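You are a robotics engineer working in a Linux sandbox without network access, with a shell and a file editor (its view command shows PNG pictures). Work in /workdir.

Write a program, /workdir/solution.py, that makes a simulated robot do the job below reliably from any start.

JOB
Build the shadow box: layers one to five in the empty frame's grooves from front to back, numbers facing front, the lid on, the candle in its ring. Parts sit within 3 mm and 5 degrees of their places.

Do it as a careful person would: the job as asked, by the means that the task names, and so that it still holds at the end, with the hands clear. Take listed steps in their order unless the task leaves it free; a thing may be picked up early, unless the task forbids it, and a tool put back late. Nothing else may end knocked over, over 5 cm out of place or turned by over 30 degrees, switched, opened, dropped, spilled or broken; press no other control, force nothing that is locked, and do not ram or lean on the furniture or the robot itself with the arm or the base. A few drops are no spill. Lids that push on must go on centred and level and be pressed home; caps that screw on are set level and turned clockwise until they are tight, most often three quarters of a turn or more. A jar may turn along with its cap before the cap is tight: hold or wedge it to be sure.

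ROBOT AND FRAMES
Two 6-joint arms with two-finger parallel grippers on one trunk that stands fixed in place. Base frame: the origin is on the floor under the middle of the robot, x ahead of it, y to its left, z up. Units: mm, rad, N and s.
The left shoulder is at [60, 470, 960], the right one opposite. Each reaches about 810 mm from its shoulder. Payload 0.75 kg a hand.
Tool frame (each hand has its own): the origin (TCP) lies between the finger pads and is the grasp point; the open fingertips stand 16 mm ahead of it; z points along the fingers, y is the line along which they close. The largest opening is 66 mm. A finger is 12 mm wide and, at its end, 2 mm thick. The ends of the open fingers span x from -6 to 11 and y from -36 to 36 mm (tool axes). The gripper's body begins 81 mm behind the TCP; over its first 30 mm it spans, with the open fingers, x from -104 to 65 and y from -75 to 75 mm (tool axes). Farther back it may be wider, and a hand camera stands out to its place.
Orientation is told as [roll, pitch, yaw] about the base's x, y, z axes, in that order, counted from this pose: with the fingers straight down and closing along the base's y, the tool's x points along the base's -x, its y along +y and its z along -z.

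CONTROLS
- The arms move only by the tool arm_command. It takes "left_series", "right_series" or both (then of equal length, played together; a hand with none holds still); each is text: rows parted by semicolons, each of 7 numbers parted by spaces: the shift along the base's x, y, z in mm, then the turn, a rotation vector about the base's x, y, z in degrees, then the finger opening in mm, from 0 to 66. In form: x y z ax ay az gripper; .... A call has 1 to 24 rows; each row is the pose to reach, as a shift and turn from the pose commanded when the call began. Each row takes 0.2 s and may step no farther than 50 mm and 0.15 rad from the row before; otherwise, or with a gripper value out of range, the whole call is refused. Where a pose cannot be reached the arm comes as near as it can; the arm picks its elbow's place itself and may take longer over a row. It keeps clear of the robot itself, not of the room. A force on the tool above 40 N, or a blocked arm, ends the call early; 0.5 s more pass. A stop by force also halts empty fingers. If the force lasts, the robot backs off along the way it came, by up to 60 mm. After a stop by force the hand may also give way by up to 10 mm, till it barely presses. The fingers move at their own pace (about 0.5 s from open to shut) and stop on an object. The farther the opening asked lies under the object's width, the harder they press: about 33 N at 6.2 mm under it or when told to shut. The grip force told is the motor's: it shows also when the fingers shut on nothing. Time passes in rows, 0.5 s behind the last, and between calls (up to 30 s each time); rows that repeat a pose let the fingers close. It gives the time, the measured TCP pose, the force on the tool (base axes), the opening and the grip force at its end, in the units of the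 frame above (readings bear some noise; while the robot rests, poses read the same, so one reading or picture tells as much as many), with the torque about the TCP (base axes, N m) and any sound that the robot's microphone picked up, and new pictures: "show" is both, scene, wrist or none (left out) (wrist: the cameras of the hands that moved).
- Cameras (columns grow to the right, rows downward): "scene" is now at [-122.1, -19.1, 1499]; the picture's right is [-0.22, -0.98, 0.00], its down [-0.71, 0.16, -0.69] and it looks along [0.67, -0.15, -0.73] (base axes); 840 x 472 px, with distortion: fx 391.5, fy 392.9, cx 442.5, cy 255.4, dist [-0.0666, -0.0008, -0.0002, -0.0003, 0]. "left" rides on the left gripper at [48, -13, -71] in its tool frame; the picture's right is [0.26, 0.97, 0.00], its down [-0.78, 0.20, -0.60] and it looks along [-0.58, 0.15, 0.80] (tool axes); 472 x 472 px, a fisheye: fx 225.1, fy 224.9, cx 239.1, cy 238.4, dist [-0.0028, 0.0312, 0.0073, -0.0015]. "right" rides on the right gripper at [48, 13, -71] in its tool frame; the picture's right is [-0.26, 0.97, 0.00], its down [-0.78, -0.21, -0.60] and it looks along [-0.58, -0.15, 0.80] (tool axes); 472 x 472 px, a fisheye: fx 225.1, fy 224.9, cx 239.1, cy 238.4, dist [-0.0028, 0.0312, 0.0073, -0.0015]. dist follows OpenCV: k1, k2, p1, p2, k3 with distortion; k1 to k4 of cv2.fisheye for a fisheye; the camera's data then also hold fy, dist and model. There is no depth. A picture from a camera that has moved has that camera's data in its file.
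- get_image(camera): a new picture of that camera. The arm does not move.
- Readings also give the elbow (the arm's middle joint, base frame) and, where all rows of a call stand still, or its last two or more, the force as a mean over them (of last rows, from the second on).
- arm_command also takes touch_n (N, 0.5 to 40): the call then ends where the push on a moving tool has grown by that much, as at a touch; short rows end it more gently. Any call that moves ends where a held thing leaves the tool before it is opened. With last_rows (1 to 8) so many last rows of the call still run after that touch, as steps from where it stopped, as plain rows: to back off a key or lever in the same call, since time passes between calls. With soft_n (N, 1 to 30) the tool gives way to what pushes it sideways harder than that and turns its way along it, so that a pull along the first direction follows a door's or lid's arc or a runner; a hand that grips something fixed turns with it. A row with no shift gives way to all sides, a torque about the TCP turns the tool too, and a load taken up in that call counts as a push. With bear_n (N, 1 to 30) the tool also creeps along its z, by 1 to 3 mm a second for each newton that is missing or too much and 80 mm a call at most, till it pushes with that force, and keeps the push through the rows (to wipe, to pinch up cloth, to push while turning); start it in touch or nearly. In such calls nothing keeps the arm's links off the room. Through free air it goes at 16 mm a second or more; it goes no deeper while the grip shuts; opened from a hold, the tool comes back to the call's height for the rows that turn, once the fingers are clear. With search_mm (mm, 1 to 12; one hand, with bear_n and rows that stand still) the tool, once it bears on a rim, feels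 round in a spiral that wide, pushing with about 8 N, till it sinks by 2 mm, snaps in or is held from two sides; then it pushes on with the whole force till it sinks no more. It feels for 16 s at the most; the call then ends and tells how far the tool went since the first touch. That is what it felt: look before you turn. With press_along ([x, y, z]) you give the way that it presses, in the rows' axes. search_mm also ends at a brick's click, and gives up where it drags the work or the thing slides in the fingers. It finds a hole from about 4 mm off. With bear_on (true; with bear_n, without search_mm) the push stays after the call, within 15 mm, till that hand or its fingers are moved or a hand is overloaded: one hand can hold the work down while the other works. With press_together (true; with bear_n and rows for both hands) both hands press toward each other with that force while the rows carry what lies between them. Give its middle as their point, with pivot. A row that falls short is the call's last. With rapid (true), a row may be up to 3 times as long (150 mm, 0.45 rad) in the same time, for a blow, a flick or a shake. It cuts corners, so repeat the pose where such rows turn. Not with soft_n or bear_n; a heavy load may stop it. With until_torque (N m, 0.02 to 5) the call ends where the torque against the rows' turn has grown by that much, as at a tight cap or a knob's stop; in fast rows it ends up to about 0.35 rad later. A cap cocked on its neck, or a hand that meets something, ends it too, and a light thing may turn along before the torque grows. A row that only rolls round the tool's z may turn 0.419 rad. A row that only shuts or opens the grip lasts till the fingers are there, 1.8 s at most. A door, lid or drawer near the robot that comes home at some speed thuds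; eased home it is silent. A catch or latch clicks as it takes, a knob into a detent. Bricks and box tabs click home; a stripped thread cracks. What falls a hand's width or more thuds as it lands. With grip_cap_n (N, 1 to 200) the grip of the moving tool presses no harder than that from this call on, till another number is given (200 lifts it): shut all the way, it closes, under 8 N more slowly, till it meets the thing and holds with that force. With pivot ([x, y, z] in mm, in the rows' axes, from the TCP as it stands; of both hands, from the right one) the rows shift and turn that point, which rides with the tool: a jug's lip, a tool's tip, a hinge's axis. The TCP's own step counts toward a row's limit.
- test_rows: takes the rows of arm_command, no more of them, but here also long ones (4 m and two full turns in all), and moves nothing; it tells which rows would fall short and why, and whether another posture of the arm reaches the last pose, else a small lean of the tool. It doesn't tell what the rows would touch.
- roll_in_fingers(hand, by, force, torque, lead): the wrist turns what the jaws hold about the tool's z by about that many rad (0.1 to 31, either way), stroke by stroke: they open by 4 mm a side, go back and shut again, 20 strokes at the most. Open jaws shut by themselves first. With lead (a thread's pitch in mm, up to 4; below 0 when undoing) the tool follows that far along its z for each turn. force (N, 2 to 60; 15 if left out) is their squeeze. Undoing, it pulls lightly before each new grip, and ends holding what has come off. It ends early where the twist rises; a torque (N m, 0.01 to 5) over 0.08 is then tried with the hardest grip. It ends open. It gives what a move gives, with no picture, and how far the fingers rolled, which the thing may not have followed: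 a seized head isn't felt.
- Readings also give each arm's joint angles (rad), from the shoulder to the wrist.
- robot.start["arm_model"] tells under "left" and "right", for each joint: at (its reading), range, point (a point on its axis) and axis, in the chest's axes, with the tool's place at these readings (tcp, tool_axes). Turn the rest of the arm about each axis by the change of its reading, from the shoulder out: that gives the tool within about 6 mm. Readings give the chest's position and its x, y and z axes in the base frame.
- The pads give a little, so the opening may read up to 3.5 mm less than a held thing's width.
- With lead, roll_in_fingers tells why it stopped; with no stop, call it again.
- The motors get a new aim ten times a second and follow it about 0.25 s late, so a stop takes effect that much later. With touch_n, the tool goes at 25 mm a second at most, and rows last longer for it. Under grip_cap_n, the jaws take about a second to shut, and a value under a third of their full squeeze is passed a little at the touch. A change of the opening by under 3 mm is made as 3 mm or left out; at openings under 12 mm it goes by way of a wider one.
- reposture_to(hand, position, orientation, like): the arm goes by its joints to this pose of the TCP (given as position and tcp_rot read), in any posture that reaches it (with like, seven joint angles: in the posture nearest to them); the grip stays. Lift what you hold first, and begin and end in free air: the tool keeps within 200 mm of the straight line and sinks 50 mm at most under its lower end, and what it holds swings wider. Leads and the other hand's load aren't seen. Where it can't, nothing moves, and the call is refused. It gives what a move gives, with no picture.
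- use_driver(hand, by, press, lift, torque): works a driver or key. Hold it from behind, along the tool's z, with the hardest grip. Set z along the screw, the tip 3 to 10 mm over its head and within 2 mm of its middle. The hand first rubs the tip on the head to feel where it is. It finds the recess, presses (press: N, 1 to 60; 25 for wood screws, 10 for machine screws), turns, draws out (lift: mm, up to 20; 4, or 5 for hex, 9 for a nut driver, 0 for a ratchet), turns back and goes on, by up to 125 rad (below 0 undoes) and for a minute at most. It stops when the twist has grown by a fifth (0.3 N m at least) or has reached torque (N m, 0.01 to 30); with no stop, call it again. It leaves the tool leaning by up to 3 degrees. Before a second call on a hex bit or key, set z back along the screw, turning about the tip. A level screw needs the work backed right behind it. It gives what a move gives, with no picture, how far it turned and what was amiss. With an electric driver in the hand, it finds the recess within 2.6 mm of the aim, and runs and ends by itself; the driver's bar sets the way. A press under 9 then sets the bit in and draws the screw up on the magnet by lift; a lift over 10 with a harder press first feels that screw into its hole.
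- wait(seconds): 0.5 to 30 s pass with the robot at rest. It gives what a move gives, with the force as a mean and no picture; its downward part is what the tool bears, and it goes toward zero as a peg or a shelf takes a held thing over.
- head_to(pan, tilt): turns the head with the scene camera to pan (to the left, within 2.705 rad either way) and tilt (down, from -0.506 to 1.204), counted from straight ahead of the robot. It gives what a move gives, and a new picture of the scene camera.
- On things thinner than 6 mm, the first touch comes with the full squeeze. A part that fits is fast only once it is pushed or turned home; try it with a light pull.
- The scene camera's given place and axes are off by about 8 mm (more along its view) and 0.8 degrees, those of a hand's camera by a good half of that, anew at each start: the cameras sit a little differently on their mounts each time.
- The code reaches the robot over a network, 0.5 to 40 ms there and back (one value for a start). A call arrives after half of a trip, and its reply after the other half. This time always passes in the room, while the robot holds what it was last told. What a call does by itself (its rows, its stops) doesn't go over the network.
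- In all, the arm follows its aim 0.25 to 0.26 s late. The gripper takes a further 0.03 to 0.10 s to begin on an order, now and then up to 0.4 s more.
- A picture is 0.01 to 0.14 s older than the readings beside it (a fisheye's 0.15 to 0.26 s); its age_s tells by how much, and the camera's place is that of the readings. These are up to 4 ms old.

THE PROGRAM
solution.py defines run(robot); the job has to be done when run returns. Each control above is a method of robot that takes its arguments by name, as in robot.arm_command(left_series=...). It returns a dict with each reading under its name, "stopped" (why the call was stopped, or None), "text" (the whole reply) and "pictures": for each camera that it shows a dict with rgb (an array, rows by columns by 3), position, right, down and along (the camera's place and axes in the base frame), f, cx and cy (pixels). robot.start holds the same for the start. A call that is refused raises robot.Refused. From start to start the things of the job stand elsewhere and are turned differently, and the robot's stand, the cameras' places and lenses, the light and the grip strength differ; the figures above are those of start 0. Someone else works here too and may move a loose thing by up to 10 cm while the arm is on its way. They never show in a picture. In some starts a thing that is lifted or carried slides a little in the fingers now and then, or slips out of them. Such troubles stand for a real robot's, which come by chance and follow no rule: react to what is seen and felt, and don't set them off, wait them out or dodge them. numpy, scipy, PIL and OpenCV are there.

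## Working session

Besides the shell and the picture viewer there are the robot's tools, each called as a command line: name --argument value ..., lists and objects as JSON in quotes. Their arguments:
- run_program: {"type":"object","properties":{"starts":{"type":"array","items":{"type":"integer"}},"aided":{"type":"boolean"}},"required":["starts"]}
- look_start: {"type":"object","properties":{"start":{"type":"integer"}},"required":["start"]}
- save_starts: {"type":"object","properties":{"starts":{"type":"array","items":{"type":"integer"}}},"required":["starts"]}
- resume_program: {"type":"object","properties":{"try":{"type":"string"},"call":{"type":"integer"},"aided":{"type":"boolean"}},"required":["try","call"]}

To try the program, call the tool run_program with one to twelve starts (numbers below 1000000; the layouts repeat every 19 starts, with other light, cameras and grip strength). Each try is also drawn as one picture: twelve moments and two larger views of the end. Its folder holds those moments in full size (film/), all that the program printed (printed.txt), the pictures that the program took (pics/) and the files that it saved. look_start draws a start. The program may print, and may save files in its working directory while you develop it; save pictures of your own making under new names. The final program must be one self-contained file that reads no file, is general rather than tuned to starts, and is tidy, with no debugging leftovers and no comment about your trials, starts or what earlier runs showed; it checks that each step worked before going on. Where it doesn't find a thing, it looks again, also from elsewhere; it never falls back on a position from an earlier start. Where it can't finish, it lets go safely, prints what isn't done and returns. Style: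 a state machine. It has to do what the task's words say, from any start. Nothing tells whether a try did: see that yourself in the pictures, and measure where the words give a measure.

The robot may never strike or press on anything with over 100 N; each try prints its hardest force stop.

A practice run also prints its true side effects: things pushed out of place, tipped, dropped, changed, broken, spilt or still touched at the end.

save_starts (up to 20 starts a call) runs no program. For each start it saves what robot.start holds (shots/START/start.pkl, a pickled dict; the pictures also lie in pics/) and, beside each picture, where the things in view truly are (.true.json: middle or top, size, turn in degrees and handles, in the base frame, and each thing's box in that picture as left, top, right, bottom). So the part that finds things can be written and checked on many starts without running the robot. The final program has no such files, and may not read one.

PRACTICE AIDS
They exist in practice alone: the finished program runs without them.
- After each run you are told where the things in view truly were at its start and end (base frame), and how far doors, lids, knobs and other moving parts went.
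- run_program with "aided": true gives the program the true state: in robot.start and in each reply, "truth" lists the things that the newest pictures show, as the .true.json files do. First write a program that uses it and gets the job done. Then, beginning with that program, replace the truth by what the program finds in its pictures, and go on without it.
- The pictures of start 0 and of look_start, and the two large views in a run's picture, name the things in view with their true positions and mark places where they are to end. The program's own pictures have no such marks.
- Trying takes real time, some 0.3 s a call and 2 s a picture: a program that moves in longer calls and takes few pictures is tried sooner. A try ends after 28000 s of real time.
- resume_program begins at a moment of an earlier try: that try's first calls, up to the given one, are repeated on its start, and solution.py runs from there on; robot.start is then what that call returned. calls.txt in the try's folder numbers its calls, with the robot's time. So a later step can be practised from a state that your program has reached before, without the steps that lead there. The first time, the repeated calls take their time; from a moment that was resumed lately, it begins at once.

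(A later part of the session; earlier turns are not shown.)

```bash
cd /workdir; cat dev/lib.py dev/rec.py dev/ex4.py dev/t7.py dev/t11.py dev/t12.py
```

```text
import glob,pickle,os,json
_here=os.path.dirname(os.path.abspath(__file__))
for _f in sorted(glob.glob(_here+'/../src/*.py')): exec(compile(open(_f).read(),_f,'exec'))
from scipy.optimize import least_squares
R0=np.diag([-1.,1,-1])
def readpose(r,h): return pose(r[h+'_position'],Rotation.from_euler('xyz',r[h+'_tcp_rot']).as_matrix()@R0)
def pics(run,cam):
    out=[];last={}
    for tag,r in pickle.load(open(_here+'/../runs/'+run+'/log.pkl','rb')):
        last={**last,**r}
        if cam in (r.get('pictures') or {}): out.append((tag,r['pictures'][cam],last))
    return out
def start(s): return pickle.load(open(f'{_here}/../shots/{s}/start.pkl','rb'))
def truth(s):
    th={}
    for c in ['scene','left','right']:
        for t in json.load(open(f'{_here}/../shots/{s}/pics/000_{c}.true.json'))['things']: th[t['name']]=t
    return th
def overlay(view,scene,bodies,s=3,gamma=.8,im=None,reach=1.5):
    if im is None: im=cv2.resize((255*(np.clip(view.rgb,0,255)/255)**gamma).astype(np.uint8)[...,::-1],None,fx=s,fy=s,interpolation=cv2.INTER_CUBIC)
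    o=Outline(view,scene,bodies)
    if len(o.points)==0: return im
    off,w=o.measure(reach)
    for a,ww,e in zip(o.pixels,w,off):
        cv2.circle(im,tuple(np.round(((a+.5)*s-.5)*16).astype(int)),int(5*s),(255,255,255) if ww<.1 else (0,255,0) if abs(e)<.5 else (0,0,255),-1,cv2.LINE_AA,4)
    return im
def ortho(view,M,o,ux,uy,w,h,s,gamma=1):
    a,b=np.meshgrid((np.arange(int(w*s))+.5)/s,(np.arange(int(h*s))+.5)/s)
    P=np.array(o,float)+a[...,None]*np.array(ux,float)+b[...,None]*np.array(uy,float)
    return (255*(np.clip(view.sample(view.project(apply(M,P))),0,255)/255)**gamma).astype(np.uint8)[...,::-1].copy()
def rule(im,s,x0,y0,st=10):
    h,w=im.shape[:2]
    for x in np.arange(np.ceil(x0/st)*st,x0+w/s,st):
        u=int((x-x0)*s); cv2.line(im,(u,0),(u,8),(0,255,255)); cv2.line(im,(u,h-8),(u,h),(0,255,255)); cv2.putText(im,'%d'%x,(u+2,20),0,.4,(0,255,255))
    for y in np.arange(np.floor(y0/st)*st,y0-h/s,-st):
        v=int((y0-y)*s); cv2.line(im,(0,v),(8,v),(0,255,255));cv2.line(im,(w-8,v),(w,v),(0,255,255)); cv2.putText(im,'%d'%y,(10,v+4),0,.4,(0,255,255))
    return im
def sheet(ims,cols,name='a'):
    H=max(i.shape[0] for i in ims);W=max(i.shape[1] for i in ims)
    ims=[cv2.copyMakeBorder(np.ascontiguousarray(i),0,H-i.shape[0],0,W-i.shape[1],0) for i in ims]
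    while len(ims)%cols: ims.append(ims[0]*0)
    cv2.imwrite(f'{_here}/../v/{name}.png',np.vstack([np.hstack(ims[i:i+cols]) for i in range(0,len(ims),cols)]))
def bundle(views,mk,par,free,groups=None,iters=(3,2,1.5,1.5),spread=(.05,.05,.05,8,8,8),pw=.1):
    """mk(par,i)->(scene,bodies). Each sample is tied to its edge by a linear model in the parameters (matched by nearest edge)."""
    par=dict(par); groups=groups or list(range(len(views))); G=max(groups)+1; nf=len(free); spread=np.array(spread)
    tot=np.zeros((G,6))
    def E(bs): return np.concatenate([apply(b.pose,b.shape.edges[:,:2]) for b in bs])
    for R in iters:
        A=np.zeros((nf+6*G,nf+6*G)); rows=[]
        for i,v in enumerate(views):
            sc,bs=mk(par,i); o=Outline(v,sc,bs)
            if len(o.points)<5: continue
            off,w=o.measure(v,R); E0=E(bs); V0=E0.reshape(-1,3); J=np.zeros((len(off),nf+6*G))
            from scipy.spatial import cKDTree
            for k,n in enumerate(free):
                q=dict(par); q[n]+=.01; E1=E(mk(q,i)[1]); E1=np.concatenate([E1,E1[:,::-1]])
                d,j=cKDTree(E1.reshape(-1,6)).query(E0.reshape(-1,6)); E1=np.where((d<.1)[:,None,None],E1[j],E0)
                P=E1[o.edge,0]+(E1[o.edge,1]-E1[o.edge,0])*o.share[:,None]
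                J[:,k]=((v.project(P)-o.pixels)*o.normals).sum(1)/.01
            keep=v.pose.copy()
            for k in range(6):
                x=np.zeros(6); x[k]=1e-3*spread[k]; v.pose=keep@pose(x[3:],x[:3]); J[:,nf+6*groups[i]+k]=((v.project(o.points)-o.pixels)*o.normals).sum(1)/1e-3
            v.pose=keep; rows.append((J,off,w))
        J,off,w=[np.concatenate(a) for a in zip(*rows)]; x=np.zeros(nf+6*G); pr=np.r_[[pw]*nf,np.ones(6*G)]; x0=np.r_[np.zeros(nf),(tot/spread).ravel()]
        for s in R*np.array([1,.6,.4,.3,.25,.25]):
            m=off-J@x; t=w/(1+(m/s)**2)**1.5/.36
            x=np.linalg.solve(J.T@(J*t[:,None])+np.diag(pr),J.T@(t*off)-pr*x0)
        for k,n in enumerate(free): par[n]+=float(np.clip(x[k],-2,2))
        tw=x[nf:].reshape(G,6)*spread; tot+=tw
        for i,v in enumerate(views): v.pose=v.pose@pose(tw[groups[i],3:],tw[groups[i],:3])
        print(R,len(off),np.mean((abs(m)<.8)*np.minimum(2*w,1)).round(2),np.median(abs(m[w>.3])).round(3),{k:round(par[k],2) for k in free},flush=True)
    return par,tot
def rec(run): return pickle.load(open(_here+'/../runs/'+run+'/rec.pkl','rb'))
def recpics(run,cam): return [r['pictures'][cam] for n,k,r in rec(run) if not isinstance(r,str) and cam in (r.get('pictures') or {})]
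def bgr(v): return np.clip(v.rgb,0,255).astype(np.uint8)[...,::-1].copy()
np.set_printoptions(suppress=True,precision=2,linewidth=160)


# ---- dev only: records all calls
import pickle as _pk, time as _time, traceback as _tb
class _Rec:
    def __init__(s, robot):
        s._r = robot; s.start = robot.start; s.Refused = robot.Refused; s._log = [('start', {}, robot.start)]
    def __getattr__(s, name):
        f = getattr(s._r, name)
        def call(**kw):
            try: r = f(**kw)
            except s.Refused as e:
                s._log.append((name, kw, str(e))); print('REFUSED', name, e); raise
            s._log.append((name, kw, r)); return r
        return call
_run = run
def run(robot):
    r = _Rec(robot)
    try: _run(r)
    except Exception: _tb.print_exc(file=__import__('sys').stdout)
    finally: _pk.dump(r._log, open('rec.pkl', 'wb'))


def run(robot):
    arms = {h: Arm(robot, h) for h in HANDS}
    for h, a in arms.items():
        print(a.follow(sweep(h, a.tool, pose([270, 500 * SIDE[h], 1040], TOOL_DOWN))[4::4]), a.tool[:3, 3])
    robot.head_to(pan=0, tilt=0.95)
    for a in arms.values(): a.look()
from lib import *
def calib(run,h):
    tag,p,r=pics(run,h)[3]; v=View(p); Tl=readpose(r,h); v.pose=nom=inverse(Tl)@v.pose
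    fs=[Body(FINGER_TIPS[s],pose([0,s*r[h+'_grip_width']/2,0])) for s in (1,-1)]
    f=Fit([v],fs,fs,v.pose,(.006,.006,.006,3,3,6)).search(500).refine(); f.move_camera_instead(); print('mount',f.quality,v.pose[:3,3]-nom[:3,3]); return v.pose
def fingers(v,mount,w): return [Body(FINGERS[s],v.pose@inverse(mount)@pose([0,s*w/2,0])) for s in (1,-1)]
def layer(q,k):
    c=LAYER_COLOURS[k]; x=(k-3)*q['tp']; t=q['th']/2
    return Shape([box((-q['hw'],q['hw']),(-t,t),(0,q['H']),c),box((x-q['tw'],x+q['tw']),(-t,t),(q['H']-1,q['top']),c)])
par=dict(hw=59,H=95,top=113,tw=10,tp=23,th=2,bx=66,by=75,bz=22,sp=30,z0=8,**{f'l{k}':3 for k in (1,2,3,4)},l5=-3,**{f'x{k}':0 for k in range(1,6)},**{f'y{k}':0 for k in range(1,6)})
W=pose([299,250,749],[0,0,-89*DEG]); mat=Body(Shape([box((-390,390),(-117.5,117.5),(-9,0),TEAL)]),pose([301,25,749],[0,0,-89*DEG]))
if __name__=='__main__':
  mount=calib('005_start8','left'); L=pics('005_start8','left')[:8]; V=[]
  for tag,p,r in L: v=View(p); v.pose=readpose(r,'left')@mount; V.append(v)
  def mk(q,i):
    bs=[Body(Shape([box((-q['bx'],q['bx']),(-q['by'],q['by']),(0,q['bz']),WALNUT)]),W.copy())]
    for j,k in enumerate((3,5,1,4,2)):
        bs.append(Body(layer(q,k),W@pose([q[f'x{k}'],(j-2)*q['sp']+q[f'y{k}'],q['z0']],[-q[f'l{k}']*DEG,0,0])))
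    return bs+[mat]+fingers(V[i],mount,66),bs
  for i,v in enumerate(V):
    sc,bs=mk(par,i); f=Fit([v],sc,bs,v.pose,(.035,.035,.035,5,5,5)).search().refine(); f.move_camera_instead(); print(i,f.quality,f.count,f.twist.round(3))
  par,tot=bundle(V,mk,par,[k for k in par if k not in ('z0','sp')],iters=(3,3,2,1.5,1.5),pw=.5)
  sheet([overlay(V[i],*mk(par,i),3,.6)[y:y+700,350:1100] for i,y in ((0,100),(3,0),(4,150),(6,350))],2)
from lib import *
def truebodies(s):
    t=truth(s)
    def P(n,y=0): return pose([*t[n]['centre'][:2],749],[0,0,t[n]['yaw']*DEG])@pose([0,y,0])
    B=dict(frame=Body(FRAME,P('empty shadow frame',-57.5)),lid=Body(LID,P('shadow frame lid')),candle=Body(CANDLE,P('battery candle')),holder=Body(HOLDER,P('slotted layer holder')),sample=Body(SAMPLE,P('glued sample scene',-55.5)),mat=Body(MAT,P('teal project mat')))
    for j,k in enumerate((3,5,1,4,2)): B[k]=Body(LAYERS[k],B['holder'].pose@pose([0,(j-2)*30,8],[(3 if k==5 else -3)*DEG,0,0]))
    return B
if __name__=='__main__':
  out={}
  for s in range(10):
    v=View(recpics('007_start%d'%s,'scene')[1]); B=truebodies(s); sc=list(B.values())
    f=Fit([v],sc,sc,v.pose,(.014,.014,.014,8,8,8)).search().refine(); q=f.quality; f.move_camera_instead()
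    px=np.stack(np.meshgrid(np.arange(840),np.arange(150,400)),-1).reshape(-1,2)[::3]
    d,c,i=cast(sc,v.pose[:3,3],v.rays(px)); rgb=v.rgb[px[:,1],px[:,0]]; P=v.pose[:3,3]+v.rays(px)*np.minimum(d,9999)[:,None]
    line='%d q%.2f '%(s,q)
    for n,name in enumerate(B):
        m=i==n
        if isinstance(name,int):
            L=apply(inverse(B[name].pose),P); m&=(L[:,2]>82)&(L[:,2]<88)
        if name in('sample',):continue
        line+=' %s %s'%(name,','.join('%d'%x for x in np.median(rgb[m],0)))
    print(line,'table',np.percentile(v.rgb[100:330].reshape(-1,3),75,axis=0))
    if s in (1,2,8,9):
        u=130; col=cv2.GaussianBlur(v.rgb,(0,0),1)[:,600 if s==9 else 200].mean(1); r=250+np.argmin(np.diff(col)[250:400]); d=v.rays([600 if s==9 else 200,r+.5]); print('    edge',[(z,round(v.pose[0,3]+d[0]*(z-v.pose[2,3])/d[2])) for z in (760,800,833,860)])
  from t7 import calib
  mount=calib('005_start8','right'); B=truebodies(8); sc=list(B.values())
  ims=[]
  for tag,p,r in pics('005_start8','right')[:4]:
    v=View(p); v.pose=readpose(r,'right')@mount; bs=[B['lid'],B['frame'],B['candle']]; f=Fit([v],sc,bs,v.pose,(.035,.035,.035,5,5,5)).search().refine(); f.move_camera_instead()
    im=bgr(v)
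    for z,x,c in ((833,165,(0,0,255)),(803,165,(0,255,0))):
        for y in range(-400,400,10): cv2.circle(im,tuple(v.project(np.array([x,y,z])).astype(int)),1,c,-1)
    ims.append(im)
  sheet(ims,4)
from lib import *
from t11 import truebodies
import time,sys
_r=Fit.refine; Q=[]
def refine(s,*a): _r(s,*a); Q.append(round(s.quality,2)); return s
Fit.refine=refine
for s in map(int,sys.argv[1:]):
    v=View(recpics('007_start%d'%s,'scene')[1] if s<10 else start(s)['pictures']['scene']); B=truebodies(s); b=Bench(); t=time.time(); line='%d '%s
    for n in ('mat','sample','frame','lid','candle','holder'):
        Q.clear(); ok=b.find(v,n,[])
        if ok: P=b.things[n].pose; line+=' %s %s %.0f q%.2f |'%(n,(P[:2,3]-B[n].pose[:2,3]).round(),wrap(2*(yaw_of(P)-yaw_of(B[n].pose)))/2/DEG if n!='frame' else wrap(yaw_of(P)-yaw_of(B[n].pose))/DEG,max(Q))
        else: line+=' %s FAIL %s|'%(n,Q)
    print(line,[k for k in sorted(b.support,key=lambda k:b.things[k].pose[0,3])],'%.0fs'%(time.time()-t),flush=True)
```

View /workdir/start0/pics/000_scene.png

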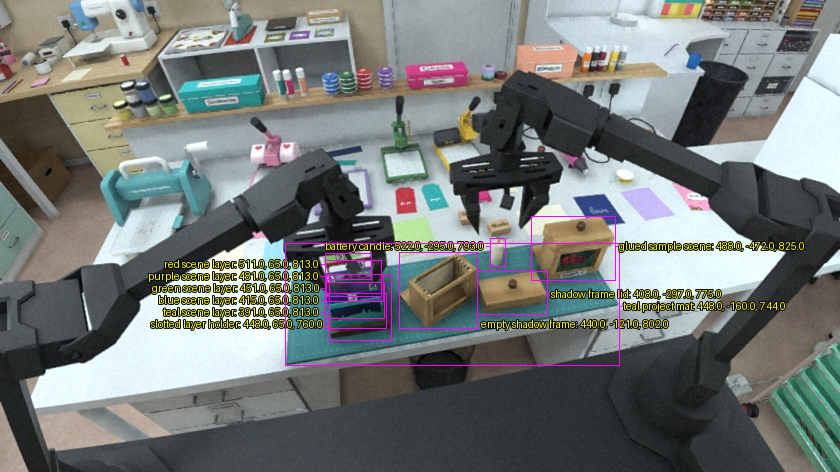

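```bash
cd /workdir; cat tab.py; python tab.py; cat dev/t9.py; ls runs runs/007_start0 runs/005_start8; cat shots/0/pics/000_scene.true.json | head -c 2500
```

```text
import json,pickle,sys
for s in range(19):
    th={}
    for c in ['scene','left','right']:
        for t in json.load(open(f'shots/{s}/pics/000_{c}.true.json'))['things']:
            th[t['name']]=t
    d=pickle.load(open(f'shots/{s}/start.pkl','rb'))
    print('== start',s,d['left_position'],d['right_position'],d['head pan, tilt'],d['chest position'],d['pictures']['scene']['position'],d['pictures']['scene']['f'],d['pictures']['left']['f'])
    for n in sorted(th):
        t=th[n]
        if any(k in n for k in ['layer','frame','candle','mat','sample']):
            print('   %-24s'%n,t['centre'],t['size'],t['yaw'],t['tilt'],t['foot_top_z'],{k:v for k,v in t.items() if k not in ['name','centre','size','yaw','tilt','foot_top_z','box']})
== start 0 [284.6, 44.7, 1040.3] [293.5, -197.1, 1112.7] [-0.222, 0.815] [-0.0, -0.1, 959.9] [-122.1  -19.1 1499. ] 391.5 225.1
   battery candle           [522.0, -295.0, 793.0] [30.0, 30.0, 88.0] -176.0 0 [749.0, 837.0] {}
   blue scene layer         [415.0, 65.0, 813.0] [118.0, 2.0, 113.0] -90.0 3 [757.0, 870.0] {}
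   empty shadow frame       [440.0, -121.0, 802.0] [140.0, 115.0, 106.0] -64.0 0 [749.0, 855.0] {}
   glued sample scene       [488.0, -472.0, 825.0] [148.0, 119.0, 152.0] -90.0 0 [749.0, 901.0] {}
   green scene layer        [451.0, 65.0, 813.0] [118.0, 2.0, 113.0] -90.0 3 [757.0, 870.0] {}
   purple scene layer       [481.0, 65.0, 813.0] [118.0, 2.0, 113.0] -90.0 3 [757.0, 870.0] {}
   red scene layer          [511.0, 65.0, 813.0] [118.0, 2.0, 113.0] -90.0 3 [757.0, 870.0] {}
   shadow frame lid         [408.0, -297.0, 775.0] [148.0, 74.0, 53.0] -90.0 0 [749.0, 802.0] {}
   slotted layer holder     [448.0, 65.0, 760.0] [132.0, 150.0, 22.0] -90.0 0 [749.0, 771.0] {}
   teal project mat         [448.0, -160.0, 744.0] [780.0, 235.0, 9.0] -90.0 0 [740.0, 749.0] {}
   teal scene layer         [391.0, 65.0, 813.0] [118.0, 2.0, 113.0] -90.0 3 [757.0, 870.0] {}
== start 1 [333.5, 114.4, 988.2] [367.6, -196.9, 1018.6] [-0.358, 0.88] [-0.2, -0.1, 960.0] [-128.9  -29.2 1493.5] 420.6 225.1
   battery candle           [344.0, -248.0, 793.0] [30.0, 30.0, 88.0] -52.0 0 [749.0, 837.0] {}
   blue scene layer         [264.0, 117.0, 813.0] [118.0, 2.0, 113.0] -90.0 3 [757.0, 870.0] {}
   empty shadow frame       [290.0, -68.0, 802.0] [140.0, 115.0, 106.0] -90.0 0 [749.0, 855.0] {}
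   glued sample scene       [340.0, -420.0, 825.0] [148.0, 119.0, 152.0] -90.0 0 [749.0, 901.0] {}
   green scene layer        [300.0, 117.0, 813.0] [118.0, 2.0, 113.0] -90.0 3 [757.0, 870.0] {}
   purple scene layer       [330.0, 117.0, 813.0] [118.0, 2.0, 113.0] -90.0 3 [757.0, 870.0] {}
   red scene layer          [360.0, 118.0, 813.0] [118.0, 2.0, 113.0] -90.0 3 [757.0, 870.0] {}
   shadow frame lid         [258.0, -245.0, 775.0] [148.0, 74.0, 53.0] -90.0 0 [749.0, 802.0] {}
   slotted layer holder     [297.0, 117.0, 760.0] [132.0, 150.0, 22.0] -90.0 0 [749.0, 771.0] {}
   teal project mat         [298.0, -108.0, 744.0] [780.0, 235.0, 9.0] -90.0 0 [740.0, 749.0] {}
   teal scene layer         [240.0, 117.0, 813.0] [118.0, 2.0, 113.0] -90.0 3 [757.0, 870.0] {}
== start 2 [405.8, 440.1, 1090.9] [287.5, 8.3, 987.5] [0.148, 1.002] [0.2, 0.1, 960.0] [-132.6   11.1 1483.8] 413.1 225.1
   battery candle           [342.0, -112.0, 793.0] [30.0, 30.0, 88.0] -163.0 0 [749.0, 837.0] {}
   blue scene layer         [266.0, 243.0, 813.0] [118.0, 2.0, 113.0] -91.0 3 [757.0, 870.0] {}
   empty shadow frame       [296.0, 96.0, 802.0] [140.0, 115.0, 106.0] -173.0 0 [749.0, 855.0] {}
   glued sample scene       [333.0, -294.0, 825.0] [148.0, 119.0, 152.0] -91.0 0 [749.0, 901.0] {}
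   green scene layer        [301.0, 243.0, 813.0] [118.0, 2.0, 113.0] -91.0 3 [757.0, 870.0] {}
   purple scene layer       [331.0, 243.0, 813.0] [118.0, 2.0, 113.0] -91.0 3 [757.0, 870.0] {}
   red scene layer          [361.0, 242.0, 813.0] [118.0, 2.0, 113.0] -91.0 3 [757.0, 870.0] {}
   shadow frame lid         [255.0, -119.0, 775.0] [148.0, 74.0, 53.0] -91.0 0 [749.0, 802.0] {}
   slotted layer holder     [298.0, 243.0, 760.0] [132.0, 150.0, 22.0] -91.0 0 [749.0, 771.0] {}
   teal project mat         [296.0, 18.0, 744.0] [780.0, 235.0, 9.0] -91.0 0 [740.0, 749.0] {}
   teal scene layer         [241.0, 244.0, 813.0] [118.0, 2.0, 113.0] -91.0 3 [757.0, 870.0] {}
== start 3 [346.9, 60.9, 989.1] [292.2, -199.6, 1106.0] [-0.225, 0.85] [-0.2, -0.1, 960.2] [-124.1  -18.9 1496.1] 398.0 225.1
   battery candle           [405.0, -298.0, 793.0] [30.0, 30.0, 88.0] -179.0 0 [749.0, 837.0] {}
   blue scene layer         [316.0, 62.0, 813.0] [118.0, 2.0, 113.0] -89.0 3 [757.0, 870.0] {}
   empty shadow frame       [318.0, -117.0, 802.0] [140.0, 115.0, 106.0] 133.0 0 [749.0, 855.0] {}
   glued sample scene       [395.0, -474.0, 825.0] [148.0, 119.0, 152.0] -89.0 0 [749.0, 901.0] {}
   green scene layer        [351.0, 63.0, 813.0] [118.0, 2.0, 113.0] -89.0 3 [757.0, 870.0] {}
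   purple scene layer       [381.0, 63.0, 813.0] [118.0, 2.0, 113.0] -89.0 3 [757.0, 870.0] {}
   red scene layer          [411.0, 63.0, 813.0] [118.0, 2.0, 113.0] -89.0 3 [757.0, 870.0] {}
   shadow frame lid         [312.0, -300.0, 775.0] [148.0, 74.0, 53.0] -89.0 0 [749.0, 802.0] {}
   slotted layer holder     [348.0, 63.0, 760.0] [132.0, 150.0, 22.0] -89.0 0 [749.0, 771.0] {}
   teal project mat         [351.0, -162.0, 744.0] [780.0, 235.0, 9.0] -89.0 0 [740.0, 749.0] {}
   teal scene layer         [291.0, 62.0, 813.0] [118.0, 2.0, 113.0] -89.0 3 [757.0, 870.0] {}
== start 4 [357.7, 215.7, 1065.2] [278.5, -72.9, 1049.0] [0.059, 0.997] [-0.1, 0.0, 960.1] [-131.6    4.5 1484.2] 462.1 225.1
   battery candle           [455.0, -134.0, 793.0] [30.0, 30.0, 88.0] 179.0 0 [749.0, 837.0] {}
   blue scene layer         [366.0, 212.0, 813.0] [118.0, 2.0, 113.0] -91.0 3 [757.0, 870.0] {}
   empty shadow frame       [369.0, 41.0, 802.0] [140.0, 115.0, 106.0] 99.0 0 [749.0, 855.0] {}
   glued sample scene       [433.0, -326.0, 825.0] [148.0, 119.0, 152.0] -91.0 0 [749.0, 901.0] {}
   green scene layer        [401.0, 212.0, 813.0] [118.0, 2.0, 113.0] -91.0 3 [757.0, 870.0] {}
   purple scene layer       [431.0, 211.0, 813.0] [118.0, 2.0, 113.0] -91.0 3 [757.0, 870.0] {}
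   red scene layer          [461.0, 211.0, 813.0] [118.0, 2.0, 113.0] -91.0 3 [757.0, 870.0] {}
   shadow frame lid         [354.0, -150.0, 775.0] [148.0, 74.0, 53.0] -91.0 0 [749.0, 802.0] {}
   slotted layer holder     [398.0, 212.0, 760.0] [132.0, 150.0, 22.0] -91.0 0 [749.0, 771.0] {}
   teal project mat         [396.0, -13.0, 744.0] [780.0, 235.0, 9.0] -91.0 0 [740.0, 749.0] {}
   teal scene layer         [341.0, 212.0, 813.0] [118.0, 2.0, 113.0] -91.0 3 [757.0, 870.0] {}
== start 5 [407.4, 265.5, 1022.8] [339.7, -94.4, 1027.5] [-0.264, 0.885] [0.1, -0.0, 960.1] [-126.9  -21.5 1493.1] 380.7 225.1
   battery candle           [421.0, -131.0, 793.0] [30.0, 30.0, 88.0] 1.0 0 [749.0, 837.0] {}
   blue scene layer         [315.0, 215.0, 813.0] [118.0, 2.0, 113.0] -90.0 3 [757.0, 870.0] {}
   empty shadow frame       [342.0, 28.0, 802.0] [140.0, 115.0, 106.0] 164.0 0 [749.0, 855.0] {}
   glued sample scene       [388.0, -322.0, 825.0] [148.0, 119.0, 152.0] -90.0 0 [749.0, 901.0] {}
   green scene layer        [351.0, 215.0, 813.0] [118.0, 2.0, 113.0] -90.0 3 [757.0, 870.0] {}
   purple scene layer       [381.0, 215.0, 813.0] [118.0, 2.0, 113.0] -90.0 3 [757.0, 870.0] {}
   red scene layer          [411.0, 215.0, 813.0] [118.0, 2.0, 113.0] -90.0 3 [757.0, 870.0] {}
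   shadow frame lid         [308.0, -147.0, 775.0] [148.0, 74.0, 53.0] -90.0 0 [749.0, 802.0] {}
   slotted layer holder     [348.0, 215.0, 760.0] [132.0, 150.0, 22.0] -90.0 0 [749.0, 771.0] {}
   teal project mat         [348.0, -10.0, 744.0] [780.0, 235.0, 9.0] -90.0 0 [740.0, 749.0] {}
   teal scene layer         [291.0, 215.0, 813.0] [118.0, 2.0, 113.0] -90.0 3 [757.0, 870.0] {}
== start 6 [350.9, 25.5, 986.9] [410.2, -394.8, 1067.9] [-0.068, 0.869] [-0.0, -0.2, 960.1] [-123.3   -5.7 1494.4] 454.9 225.1
   battery candle           [406.0, -293.0, 793.0] [30.0, 30.0, 88.0] -179.0 0 [749.0, 837.0] {}
   blue scene layer         [308.0, 51.0, 813.0] [118.0, 2.0, 113.0] -89.0 3 [757.0, 870.0] {}
   empty shadow frame       [336.0, -134.0, 802.0] [140.0, 115.0, 106.0] -89.0 0 [749.0, 855.0] {}
   glued sample scene       [390.0, -485.0, 825.0] [148.0, 119.0, 152.0] -89.0 0 [749.0, 901.0] {}
   green scene layer        [344.0, 51.0, 813.0] [118.0, 2.0, 113.0] -89.0 3 [757.0, 870.0] {}
   purple scene layer       [373.0, 52.0, 813.0] [118.0, 2.0, 113.0] -89.0 3 [757.0, 870.0] {}
   red scene layer          [404.0, 52.0, 813.0] [118.0, 2.0, 113.0] -89.0 3 [757.0, 870.0] {}
   shadow frame lid         [307.0, -311.0, 775.0] [148.0, 74.0, 53.0] -89.0 0 [749.0, 802.0] {}
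   slotted layer holder     [341.0, 51.0, 760.0] [132.0, 150.0, 22.0] -89.0 0 [749.0, 771.0] {}
   teal project mat         [344.0, -174.0, 744.0] [780.0, 235.0, 9.0] -89.0 0 [740.0, 749.0] {}
   teal scene layer         [283.0, 50.0, 813.0] [118.0, 2.0, 113.0] -89.0 3 [757.0, 870.0] {}
== start 7 [342.2, 85.6, 1025.0] [333.4, -252.0, 1062.3] [-0.202, 1.096] [0.1, 0.1, 960.1] [-140.3  -13.6 1477.1] 413.3 225.1
   battery candle           [456.0, -270.0, 793.0] [30.0, 30.0, 88.0] -180.0 0 [749.0, 837.0] {}
   blue scene layer         [363.0, 74.0, 813.0] [118.0, 2.0, 113.0] -90.0 3 [757.0, 870.0] {}
   empty shadow frame       [388.0, -111.0, 802.0] [140.0, 115.0, 106.0] -90.0 0 [749.0, 855.0] {}
   glued sample scene       [437.0, -462.0, 825.0] [148.0, 119.0, 152.0] -90.0 0 [749.0, 901.0] {}
   green scene layer        [398.0, 74.0, 813.0] [118.0, 2.0, 113.0] -90.0 3 [757.0, 870.0] {}
   purple scene layer       [428.0, 75.0, 813.0] [118.0, 2.0, 113.0] -90.0 3 [757.0, 870.0] {}
   red scene layer          [458.0, 75.0, 813.0] [118.0, 2.0, 113.0] -90.0 3 [757.0, 870.0] {}
   shadow frame lid         [356.0, -288.0, 775.0] [148.0, 74.0, 53.0] -90.0 0 [749.0, 802.0] {}
   slotted layer holder     [395.0, 74.0, 760.0] [132.0, 150.0, 22.0] -90.0 0 [749.0, 771.0] {}
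   teal project mat         [396.0, -151.0, 744.0] [780.0, 235.0, 9.0] -90.0 0 [740.0, 749.0] {}
   teal scene layer         [338.0, 74.0, 813.0] [118.0, 2.0, 113.0] -90.0 3 [757.0, 870.0] {}
== start 8 [439.8, 402.8, 1065.7] [352.1, -20.9, 1007.5] [0.084, 0.937] [0.0, 0.1, 959.9] [-127.7    6.8 1488.8] 393.1 225.1
   battery candle           [362.0, -94.0, 793.0] [30.0, 30.0, 88.0] -179.0 0 [749.0, 837.0] {}
   blue scene layer         [266.0, 250.0, 813.0] [118.0, 2.0, 113.0] -89.0 3 [757.0, 870.0] {}
   empty shadow frame       [293.0, 65.0, 802.0] [140.0, 115.0, 106.0] -89.0 0 [749.0, 855.0] {}
   glued sample scene       [344.0, -286.0, 825.0] [148.0, 119.0, 152.0] -89.0 0 [749.0, 901.0] {}
   green scene layer        [302.0, 250.0, 813.0] [118.0, 2.0, 113.0] -89.0 3 [757.0, 870.0] {}
   purple scene layer       [331.0, 251.0, 813.0] [118.0, 2.0, 113.0] -89.0 3 [757.0, 870.0] {}
   red scene layer          [362.0, 251.0, 813.0] [118.0, 2.0, 113.0] -89.0 3 [757.0, 870.0] {}
   shadow frame lid         [262.0, -112.0, 775.0] [148.0, 74.0, 53.0] -89.0 0 [749.0, 802.0] {}
   slotted layer holder     [299.0, 250.0, 760.0] [132.0, 150.0, 22.0] -89.0 0 [749.0, 771.0] {}
   teal project mat         [301.0, 25.0, 744.0] [780.0, 235.0, 9.0] -89.0 0 [740.0, 749.0] {}
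   teal scene layer         [241.0, 250.0, 813.0] [118.0, 2.0, 113.0] -89.0 3 [757.0, 870.0] {}
== start 9 [336.3, 372.7, 1022.4] [286.2, 32.2, 986.2] [-0.066, 1.026] [0.0, -0.2, 960.0] [-133.7   -4.8 1482. ] 396.8 225.1
   battery candle           [361.0, -23.0, 793.0] [30.0, 30.0, 88.0] -180.0 0 [749.0, 837.0] {}
   blue scene layer         [265.0, 321.0, 813.0] [118.0, 2.0, 113.0] -90.0 3 [757.0, 870.0] {}
   empty shadow frame       [292.0, 136.0, 802.0] [140.0, 115.0, 106.0] -90.0 0 [749.0, 855.0] {}
   glued sample scene       [343.0, -215.0, 825.0] [148.0, 119.0, 152.0] -90.0 0 [749.0, 901.0] {}
   green scene layer        [301.0, 322.0, 813.0] [118.0, 2.0, 113.0] -90.0 3 [757.0, 870.0] {}
   purple scene layer       [331.0, 322.0, 813.0] [118.0, 2.0, 113.0] -90.0 3 [757.0, 870.0] {}
   red scene layer          [361.0, 322.0, 813.0] [118.0, 2.0, 113.0] -90.0 3 [757.0, 870.0] {}
   shadow frame lid         [261.0, -41.0, 775.0] [148.0, 74.0, 53.0] -90.0 0 [749.0, 802.0] {}
   slotted layer holder     [298.0, 322.0, 760.0] [132.0, 150.0, 22.0] -90.0 0 [749.0, 771.0] {}
   teal project mat         [300.0, 97.0, 744.0] [780.0, 235.0, 9.0] -90.0 0 [740.0, 749.0] {}
   teal scene layer         [241.0, 321.0, 813.0] [118.0, 2.0, 113.0] -90.0 3 [757.0, 870.0] {}
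== start 10 [329.3, 126.2, 988.7] [370.2, -191.5, 1025.1] [0.185, 0.906] [-0.0, -0.1, 960.1] [-126.6   15.1 1491.3] 417.5 225.1
   battery candle           [411.0, -216.0, 793.0] [30.0, 30.0, 88.0] -179.0 0 [749.0, 837.0] {}
   blue scene layer         [314.0, 128.0, 813.0] [118.0, 2.0, 113.0] -89.0 3 [757.0, 870.0] {}
   empty shadow frame       [341.0, -56.0, 802.0] [140.0, 115.0, 106.0] -89.0 0 [749.0, 855.0] {}
   glued sample scene       [393.0, -408.0, 825.0] [148.0, 119.0, 152.0] -89.0 0 [749.0, 901.0] {}
   green scene layer        [349.0, 129.0, 813.0] [118.0, 2.0, 113.0] -89.0 3 [757.0, 870.0] {}
   purple scene layer       [379.0, 129.0, 813.0] [118.0, 2.0, 113.0] -89.0 3 [757.0, 870.0] {}
   red scene layer          [409.0, 129.0, 813.0] [118.0, 2.0, 113.0] -89.0 3 [757.0, 870.0] {}
   shadow frame lid         [311.0, -234.0, 775.0] [148.0, 74.0, 53.0] -89.0 0 [749.0, 802.0] {}
   slotted layer holder     [346.0, 129.0, 760.0] [132.0, 150.0, 22.0] -89.0 0 [749.0, 771.0] {}
   teal project mat         [349.0, -96.0, 744.0] [780.0, 235.0, 9.0] -89.0 0 [740.0, 749.0] {}
   teal scene layer         [289.0, 128.0, 813.0] [118.0, 2.0, 113.0] -89.0 3 [757.0, 870.0] {}
== start 11 [364.3, 203.3, 1039.2] [328.9, -126.1, 988.5] [-0.101, 0.84] [0.1, 0.2, 960.0] [-121.7   -8.7 1496.9] 398.0 225.1
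   battery candle           [360.0, -189.0, 793.0] [30.0, 30.0, 88.0] 179.0 0 [749.0, 837.0] {}
   blue scene layer         [271.0, 157.0, 813.0] [118.0, 2.0, 113.0] -91.0 3 [757.0, 870.0] {}
   empty shadow frame       [294.0, -28.0, 802.0] [140.0, 115.0, 106.0] -91.0 0 [749.0, 855.0] {}
   glued sample scene       [339.0, -380.0, 825.0] [148.0, 119.0, 152.0] -91.0 0 [749.0, 901.0] {}
   green scene layer        [307.0, 157.0, 813.0] [118.0, 2.0, 113.0] -91.0 3 [757.0, 870.0] {}
   purple scene layer       [337.0, 157.0, 813.0] [118.0, 2.0, 113.0] -91.0 3 [757.0, 870.0] {}
   red scene layer          [367.0, 156.0, 813.0] [118.0, 2.0, 113.0] -91.0 3 [757.0, 870.0] {}
   shadow frame lid         [260.0, -205.0, 775.0] [148.0, 74.0, 53.0] -91.0 0 [749.0, 802.0] {}
   slotted layer holder     [304.0, 157.0, 760.0] [132.0, 150.0, 22.0] -91.0 0 [749.0, 771.0] {}
   teal project mat         [302.0, -68.0, 744.0] [780.0, 235.0, 9.0] -91.0 0 [740.0, 749.0] {}
   teal scene layer         [247.0, 158.0, 813.0] [118.0, 2.0, 113.0] -91.0 3 [757.0, 870.0] {}
== start 12 [318.3, 152.1, 1063.1] [311.5, -166.1, 1051.5] [0.094, 0.845] [0.1, -0.1, 960.2] [-122.     8.1 1496.4] 427.8 225.1
   battery candle           [360.0, -194.0, 793.0] [30.0, 30.0, 88.0] -179.0 0 [749.0, 837.0] {}
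   blue scene layer         [262.0, 149.0, 813.0] [118.0, 2.0, 113.0] -89.0 3 [757.0, 870.0] {}
   empty shadow frame       [290.0, -35.0, 802.0] [140.0, 115.0, 106.0] -89.0 0 [749.0, 855.0] {}
   glued sample scene       [344.0, -386.0, 825.0] [148.0, 119.0, 152.0] -89.0 0 [749.0, 901.0] {}
   green scene layer        [298.0, 150.0, 813.0] [118.0, 2.0, 113.0] -89.0 3 [757.0, 870.0] {}
   purple scene layer       [328.0, 150.0, 813.0] [118.0, 2.0, 113.0] -89.0 3 [757.0, 870.0] {}
   red scene layer          [358.0, 151.0, 813.0] [118.0, 2.0, 113.0] -89.0 3 [757.0, 870.0] {}
   shadow frame lid         [260.0, -213.0, 775.0] [148.0, 74.0, 53.0] -89.0 0 [749.0, 802.0] {}
   slotted layer holder     [295.0, 150.0, 760.0] [132.0, 150.0, 22.0] -89.0 0 [749.0, 771.0] {}
   teal project mat         [298.0, -75.0, 744.0] [780.0, 235.0, 9.0] -89.0 0 [740.0, 749.0] {}
   teal scene layer         [238.0, 149.0, 813.0] [118.0, 2.0, 113.0] -89.0 3 [757.0, 870.0] {}
== start 13 [284.5, 49.3, 1045.6] [374.5, -181.8, 1012.7] [-0.387, 1.086] [0.1, -0.0, 960.0] [-143.2  -26.  1477.8] 449.7 225.1
   battery candle           [455.0, -253.0, 793.0] [30.0, 30.0, 88.0] -179.0 0 [749.0, 837.0] {}
   blue scene layer         [357.0, 90.0, 813.0] [118.0, 2.0, 113.0] -89.0 3 [757.0, 870.0] {}
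   empty shadow frame       [385.0, -94.0, 802.0] [140.0, 115.0, 106.0] -89.0 0 [749.0, 855.0] {}
   glued sample scene       [439.0, -445.0, 825.0] [148.0, 119.0, 152.0] -89.0 0 [749.0, 901.0] {}
   green scene layer        [392.0, 91.0, 813.0] [118.0, 2.0, 113.0] -89.0 3 [757.0, 870.0] {}
   purple scene layer       [422.0, 91.0, 813.0] [118.0, 2.0, 113.0] -89.0 3 [757.0, 870.0] {}
   red scene layer          [452.0, 92.0, 813.0] [118.0, 2.0, 113.0] -89.0 3 [757.0, 870.0] {}
   shadow frame lid         [355.0, -272.0, 775.0] [148.0, 74.0, 53.0] -89.0 0 [749.0, 802.0] {}
   slotted layer holder     [389.0, 91.0, 760.0] [132.0, 150.0, 22.0] -89.0 0 [749.0, 771.0] {}
   teal project mat         [393.0, -134.0, 744.0] [780.0, 235.0, 9.0] -89.0 0 [740.0, 749.0] {}
   teal scene layer         [332.0, 90.0, 813.0] [118.0, 2.0, 113.0] -89.0 3 [757.0, 870.0] {}
== start 14 [410.4, 290.4, 1011.5] [345.2, -71.0, 988.9] [0.113, 1.049] [0.0, -0.0, 960.0] [-135.7    8.1 1480.5] 432.0 225.1
   battery candle           [412.0, -161.0, 793.0] [30.0, 30.0, 88.0] -180.0 0 [749.0, 837.0] {}
   blue scene layer         [317.0, 183.0, 813.0] [118.0, 2.0, 113.0] -90.0 3 [757.0, 870.0] {}
   empty shadow frame       [341.0, 6.0, 802.0] [140.0, 115.0, 106.0] 148.0 0 [749.0, 855.0] {}
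   glued sample scene       [394.0, -353.0, 825.0] [148.0, 119.0, 152.0] -90.0 0 [749.0, 901.0] {}
   green scene layer        [353.0, 184.0, 813.0] [118.0, 2.0, 113.0] -90.0 3 [757.0, 870.0] {}
   purple scene layer       [383.0, 184.0, 813.0] [118.0, 2.0, 113.0] -90.0 3 [757.0, 870.0] {}
   red scene layer          [413.0, 184.0, 813.0] [118.0, 2.0, 113.0] -90.0 3 [757.0, 870.0] {}
   shadow frame lid         [312.0, -179.0, 775.0] [148.0, 74.0, 53.0] -90.0 0 [749.0, 802.0] {}
   slotted layer holder     [350.0, 184.0, 760.0] [132.0, 150.0, 22.0] -90.0 0 [749.0, 771.0] {}
   teal project mat         [351.0, -41.0, 744.0] [780.0, 235.0, 9.0] -90.0 0 [740.0, 749.0] {}
   teal scene layer         [293.0, 183.0, 813.0] [118.0, 2.0, 113.0] -90.0 3 [757.0, 870.0] {}
== start 15 [322.1, 143.4, 1049.6] [339.7, -92.3, 988.8] [-0.119, 0.841] [0.1, 0.3, 959.9] [-122.   -10.1 1496.7] 468.5 225.1
   battery candle           [403.0, -183.0, 793.0] [30.0, 30.0, 88.0] 180.0 0 [749.0, 837.0] {}
   blue scene layer         [312.0, 163.0, 813.0] [118.0, 2.0, 113.0] -90.0 3 [757.0, 870.0] {}
   empty shadow frame       [316.0, -7.0, 802.0] [140.0, 115.0, 106.0] 136.0 0 [749.0, 855.0] {}
   glued sample scene       [382.0, -375.0, 825.0] [148.0, 119.0, 152.0] -90.0 0 [749.0, 901.0] {}
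   green scene layer        [347.0, 162.0, 813.0] [118.0, 2.0, 113.0] -90.0 3 [757.0, 870.0] {}
   purple scene layer       [377.0, 162.0, 813.0] [118.0, 2.0, 113.0] -90.0 3 [757.0, 870.0] {}
   red scene layer          [407.0, 162.0, 813.0] [118.0, 2.0, 113.0] -90.0 3 [757.0, 870.0] {}
   shadow frame lid         [302.0, -199.0, 775.0] [148.0, 74.0, 53.0] -90.0 0 [749.0, 802.0] {}
   slotted layer holder     [344.0, 162.0, 760.0] [132.0, 150.0, 22.0] -90.0 0 [749.0, 771.0] {}
   teal project mat         [343.0, -63.0, 744.0] [780.0, 235.0, 9.0] -90.0 0 [740.0, 749.0] {}
   teal scene layer         [287.0, 163.0, 813.0] [118.0, 2.0, 113.0] -90.0 3 [757.0, 870.0] {}
== start 16 [425.1, 298.0, 1037.6] [279.3, -70.3, 1049.6] [-0.255, 0.949] [-0.1, 0.0, 960.0] [-130.7  -19.8 1487.9] 379.1 225.1
   battery candle           [408.0, -130.0, 793.0] [30.0, 30.0, 88.0] 180.0 0 [749.0, 837.0] {}
   blue scene layer         [315.0, 215.0, 813.0] [118.0, 2.0, 113.0] -90.0 3 [757.0, 870.0] {}
   empty shadow frame       [341.0, 30.0, 802.0] [140.0, 115.0, 106.0] -90.0 0 [749.0, 855.0] {}
   glued sample scene       [388.0, -322.0, 825.0] [148.0, 119.0, 152.0] -90.0 0 [749.0, 901.0] {}
   green scene layer        [351.0, 215.0, 813.0] [118.0, 2.0, 113.0] -90.0 3 [757.0, 870.0] {}
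   purple scene layer       [381.0, 215.0, 813.0] [118.0, 2.0, 113.0] -90.0 3 [757.0, 870.0] {}
   red scene layer          [411.0, 215.0, 813.0] [118.0, 2.0, 113.0] -90.0 3 [757.0, 870.0] {}
   shadow frame lid         [308.0, -147.0, 775.0] [148.0, 74.0, 53.0] -90.0 0 [749.0, 802.0] {}
   slotted layer holder     [348.0, 215.0, 760.0] [132.0, 150.0, 22.0] -90.0 0 [749.0, 771.0] {}
   teal project mat         [348.0, -10.0, 744.0] [780.0, 235.0, 9.0] -90.0 0 [740.0, 749.0] {}
   teal scene layer         [291.0, 215.0, 813.0] [118.0, 2.0, 113.0] -90.0 3 [757.0, 870.0] {}
== start 17 [386.9, 252.0, 1026.9] [338.8, -96.4, 1033.6] [-0.002, 0.953] [-0.1, 0.1, 959.9] [-1.2840e+02 -1.0000e-01  1.4877e+03] 406.4 225.1
   battery candle           [403.0, -167.0, 793.0] [30.0, 30.0, 88.0] 179.0 0 [749.0, 837.0] {}
   blue scene layer         [317.0, 179.0, 813.0] [118.0, 2.0, 113.0] -91.0 3 [757.0, 870.0] {}
   empty shadow frame       [296.0, -17.0, 802.0] [140.0, 115.0, 106.0] 94.0 0 [749.0, 855.0] {}
   glued sample scene       [380.0, -359.0, 825.0] [148.0, 119.0, 152.0] -91.0 0 [749.0, 901.0] {}
   green scene layer        [352.0, 179.0, 813.0] [118.0, 2.0, 113.0] -91.0 3 [757.0, 870.0] {}
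   purple scene layer       [382.0, 178.0, 813.0] [118.0, 2.0, 113.0] -91.0 3 [757.0, 870.0] {}
   red scene layer          [412.0, 178.0, 813.0] [118.0, 2.0, 113.0] -91.0 3 [757.0, 870.0] {}
   shadow frame lid         [303.0, -182.0, 775.0] [148.0, 74.0, 53.0] -91.0 0 [749.0, 802.0] {}
   slotted layer holder     [349.0, 179.0, 760.0] [132.0, 150.0, 22.0] -91.0 0 [749.0, 771.0] {}
   teal project mat         [345.0, -46.0, 744.0] [780.0, 235.0, 9.0] -91.0 0 [740.0, 749.0] {}
   teal scene layer         [292.0, 180.0, 813.0] [118.0, 2.0, 113.0] -91.0 3 [757.0, 870.0] {}
== start 18 [348.2, 50.9, 1025.0] [308.3, -171.9, 1057.7] [-0.134, 0.874] [-0.1, -0.1, 959.9] [-124.1  -11.2 1493.9] 382.6 225.1
   battery candle           [371.0, -232.0, 793.0] [30.0, 30.0, 88.0] 152.0 0 [749.0, 837.0] {}
   blue scene layer         [267.0, 101.0, 813.0] [118.0, 2.0, 113.0] -91.0 3 [757.0, 870.0] {}
   empty shadow frame       [289.0, -102.0, 802.0] [140.0, 115.0, 106.0] -171.0 0 [749.0, 855.0] {}
   glued sample scene       [334.0, -437.0, 825.0] [148.0, 119.0, 152.0] -91.0 0 [749.0, 901.0] {}
   green scene layer        [303.0, 101.0, 813.0] [118.0, 2.0, 113.0] -91.0 3 [757.0, 870.0] {}
   purple scene layer       [333.0, 100.0, 813.0] [118.0, 2.0, 113.0] -91.0 3 [757.0, 870.0] {}
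   red scene layer          [363.0, 100.0, 813.0] [118.0, 2.0, 113.0] -91.0 3 [757.0, 870.0] {}
   shadow frame lid         [255.0, -261.0, 775.0] [148.0, 74.0, 53.0] -91.0 0 [749.0, 802.0] {}
   slotted layer holder     [300.0, 101.0, 760.0] [132.0, 150.0, 22.0] -91.0 0 [749.0, 771.0] {}
   teal project mat         [297.0, -124.0, 744.0] [780.0, 235.0, 9.0] -91.0 0 [740.0, 749.0] {}
   teal scene layer         [242.0, 101.0, 813.0] [118.0, 2.0, 113.0] -91.0 3 [757.0, 870.0] {}
from lib import *
def canon(r,h):
    q=np.array(r[h+'_joint angles'])[[0,1,3,4,5,6]]
    return q*([-1,1,1,-1,1,-1] if h=='left' else 1)
if __name__=='__main__':
  for run,h in (('005_start8','left'),('005_start8','right')):
    for tag,p,r in pics(run,h)[:8]:
        T=readpose(r,h); q=canon(r,h); F=tool_of(h,q); print(h,(F[:3,3]-T[:3,3]).round(1),(turn_of(F@inverse(T))/DEG).round(2),(joints_of(h,T)[0]-q).round(4))
  def tool(L,k,flip,tau):
    # flip=+1: camera on layer's +X side
    return L@pose([(k-3)*22,0,110])@pose(turn=[0,0,0 if flip<0 else np.pi])@pose(turn=[0,-tau,0])@pose(turn=R0)
  for s in range(19):
    t=truth(s); f=t['empty shadow frame']; H=t['slotted layer holder']
    F=pose([*f['centre'][:2],749],[0,0,f['yaw']*DEG])@pose([0,-57.5,0]); W=pose([*H['centre'][:2],749],[0,0,H['yaw']*DEG])
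    print('==',s,f['yaw'])
    for j,k in sorted(enumerate((3,5,1,4,2)),key=lambda a:a[1]):
        A=W@pose([0,(j-2)*30,8]); B=F@pose([0,4+10*k,10]); out=''
        for h in HANDS:
          for flip in (1,-1):
            ok=[]
            for tau in np.arange(-30,66,5):
                P=np.array([tool(x,k,flip,tau*DEG) for x in (A,lifted(A,120),lifted(B,112),B)])
                q,d=joints_of(h,P)
                if d.max()<580 and (q>JOINT_LOW+.12).all() and (q<JOINT_HIGH-.12).all() and (q[:,4]>.25).all() and abs(q[1,5]-q[2,5])<4.2: ok.append(tau)
            out+=' %s%+d %-10s'%(h[0],flip,'%d..%d'%(ok[0],ok[-1]) if ok else '-')
        print('  ',k,out)
runs:
002_start1
003_start7
004_start6
005_start8
006_start9
007_start0
007_start1
007_start2
007_start3
007_start4
007_start5
007_start6
007_start7
007_start8
007_start9

runs/005_start8:
calls.txt
film
film.png
log.pkl
pics
printed.txt
solution.py

runs/007_start0:
calls.txt
film
film.png
pics
printed.txt
rec.pkl
solution.py
{"time_s": 0.0, "things": [{"name": "empty shadow frame", "centre": [440.0, -121.0, 802.0], "size": [140.0, 115.0, 106.0], "yaw": -64.0, "tilt": 0, "foot_top_z": [749.0, 855.0], "box": [399, 252, 477, 328]}, {"name": "green scene layer", "centre": [451.0, 65.0, 813.0], "size": [118.0, 2.0, 113.0], "yaw": -90.0, "tilt": 3, "foot_top_z": [757.0, 870.0], "box": [326, 274, 383, 301]}, {"name": "red scene layer", "centre": [511.0, 65.0, 813.0], "size": [118.0, 2.0, 113.0], "yaw": -90.0, "tilt": 3, "foot_top_z": [757.0, 870.0], "box": [325, 253, 371, 279]}, {"name": "teal scene layer", "centre": [391.0, 65.0, 813.0], "size": [118.0, 2.0, 113.0], "yaw": -90.0, "tilt": 3, "foot_top_z": [757.0, 870.0], "box": [325, 293, 386, 328]}, {"name": "purple scene layer", "centre": [481.0, 65.0, 813.0], "size":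 [118.0, 2.0, 113.0], "yaw": -90.0, "tilt": 3, "foot_top_z": [757.0, 870.0], "box": [325, 260, 381, 296]}, {"name": "blue scene layer", "centre": [415.0, 65.0, 813.0], "size": [118.0, 2.0, 113.0], "yaw": -90.0, "tilt": 3, "foot_top_z": [757.0, 870.0], "box": [325, 282, 384, 318]}, {"name": "shadow frame lid", "centre": [408.0, -297.0, 775.0], "size": [148.0, 74.0, 53.0], "yaw": -90.0, "tilt": 0, "foot_top_z": [749.0, 802.0], "box": [477, 271, 547, 314]}, {"name": "battery candle", "centre": [522.0, -295.0, 793.0], "size": [30.0, 30.0, 88.0], "yaw": -176.0, "tilt": 0, "foot_top_z": [749.0, 837.0], "box": [490, 238, 505, 266]}, {"name": "slotted layer holder", "centre": [448.0, 65.0, 760.0], "size": [132.0, 150.0, 22.0], "yaw": -90.0, "tilt": 0, "foot_top_z": [749.0, 771.0], "box": [329, 274, 391, 340]}, {"name": "teal project mat", "centre": [448.0, -160.0, 744.0], "size": [780.0, 235.0, 9.0], "yaw": -90.0, "tilt": 0, "foot_top_z": [740.0, 749.0], "box": [285, 243, 619, 365]}, {"name": "glued sample scene", "centre": [488.0, -472.0, 825.0], "size": [148.0, 119.0, 152.0], "yaw": -90.0, "tilt": 0, "foot_top_z": [749.0, 901.0], "box": [531, 216, 615, 280]}]}
```

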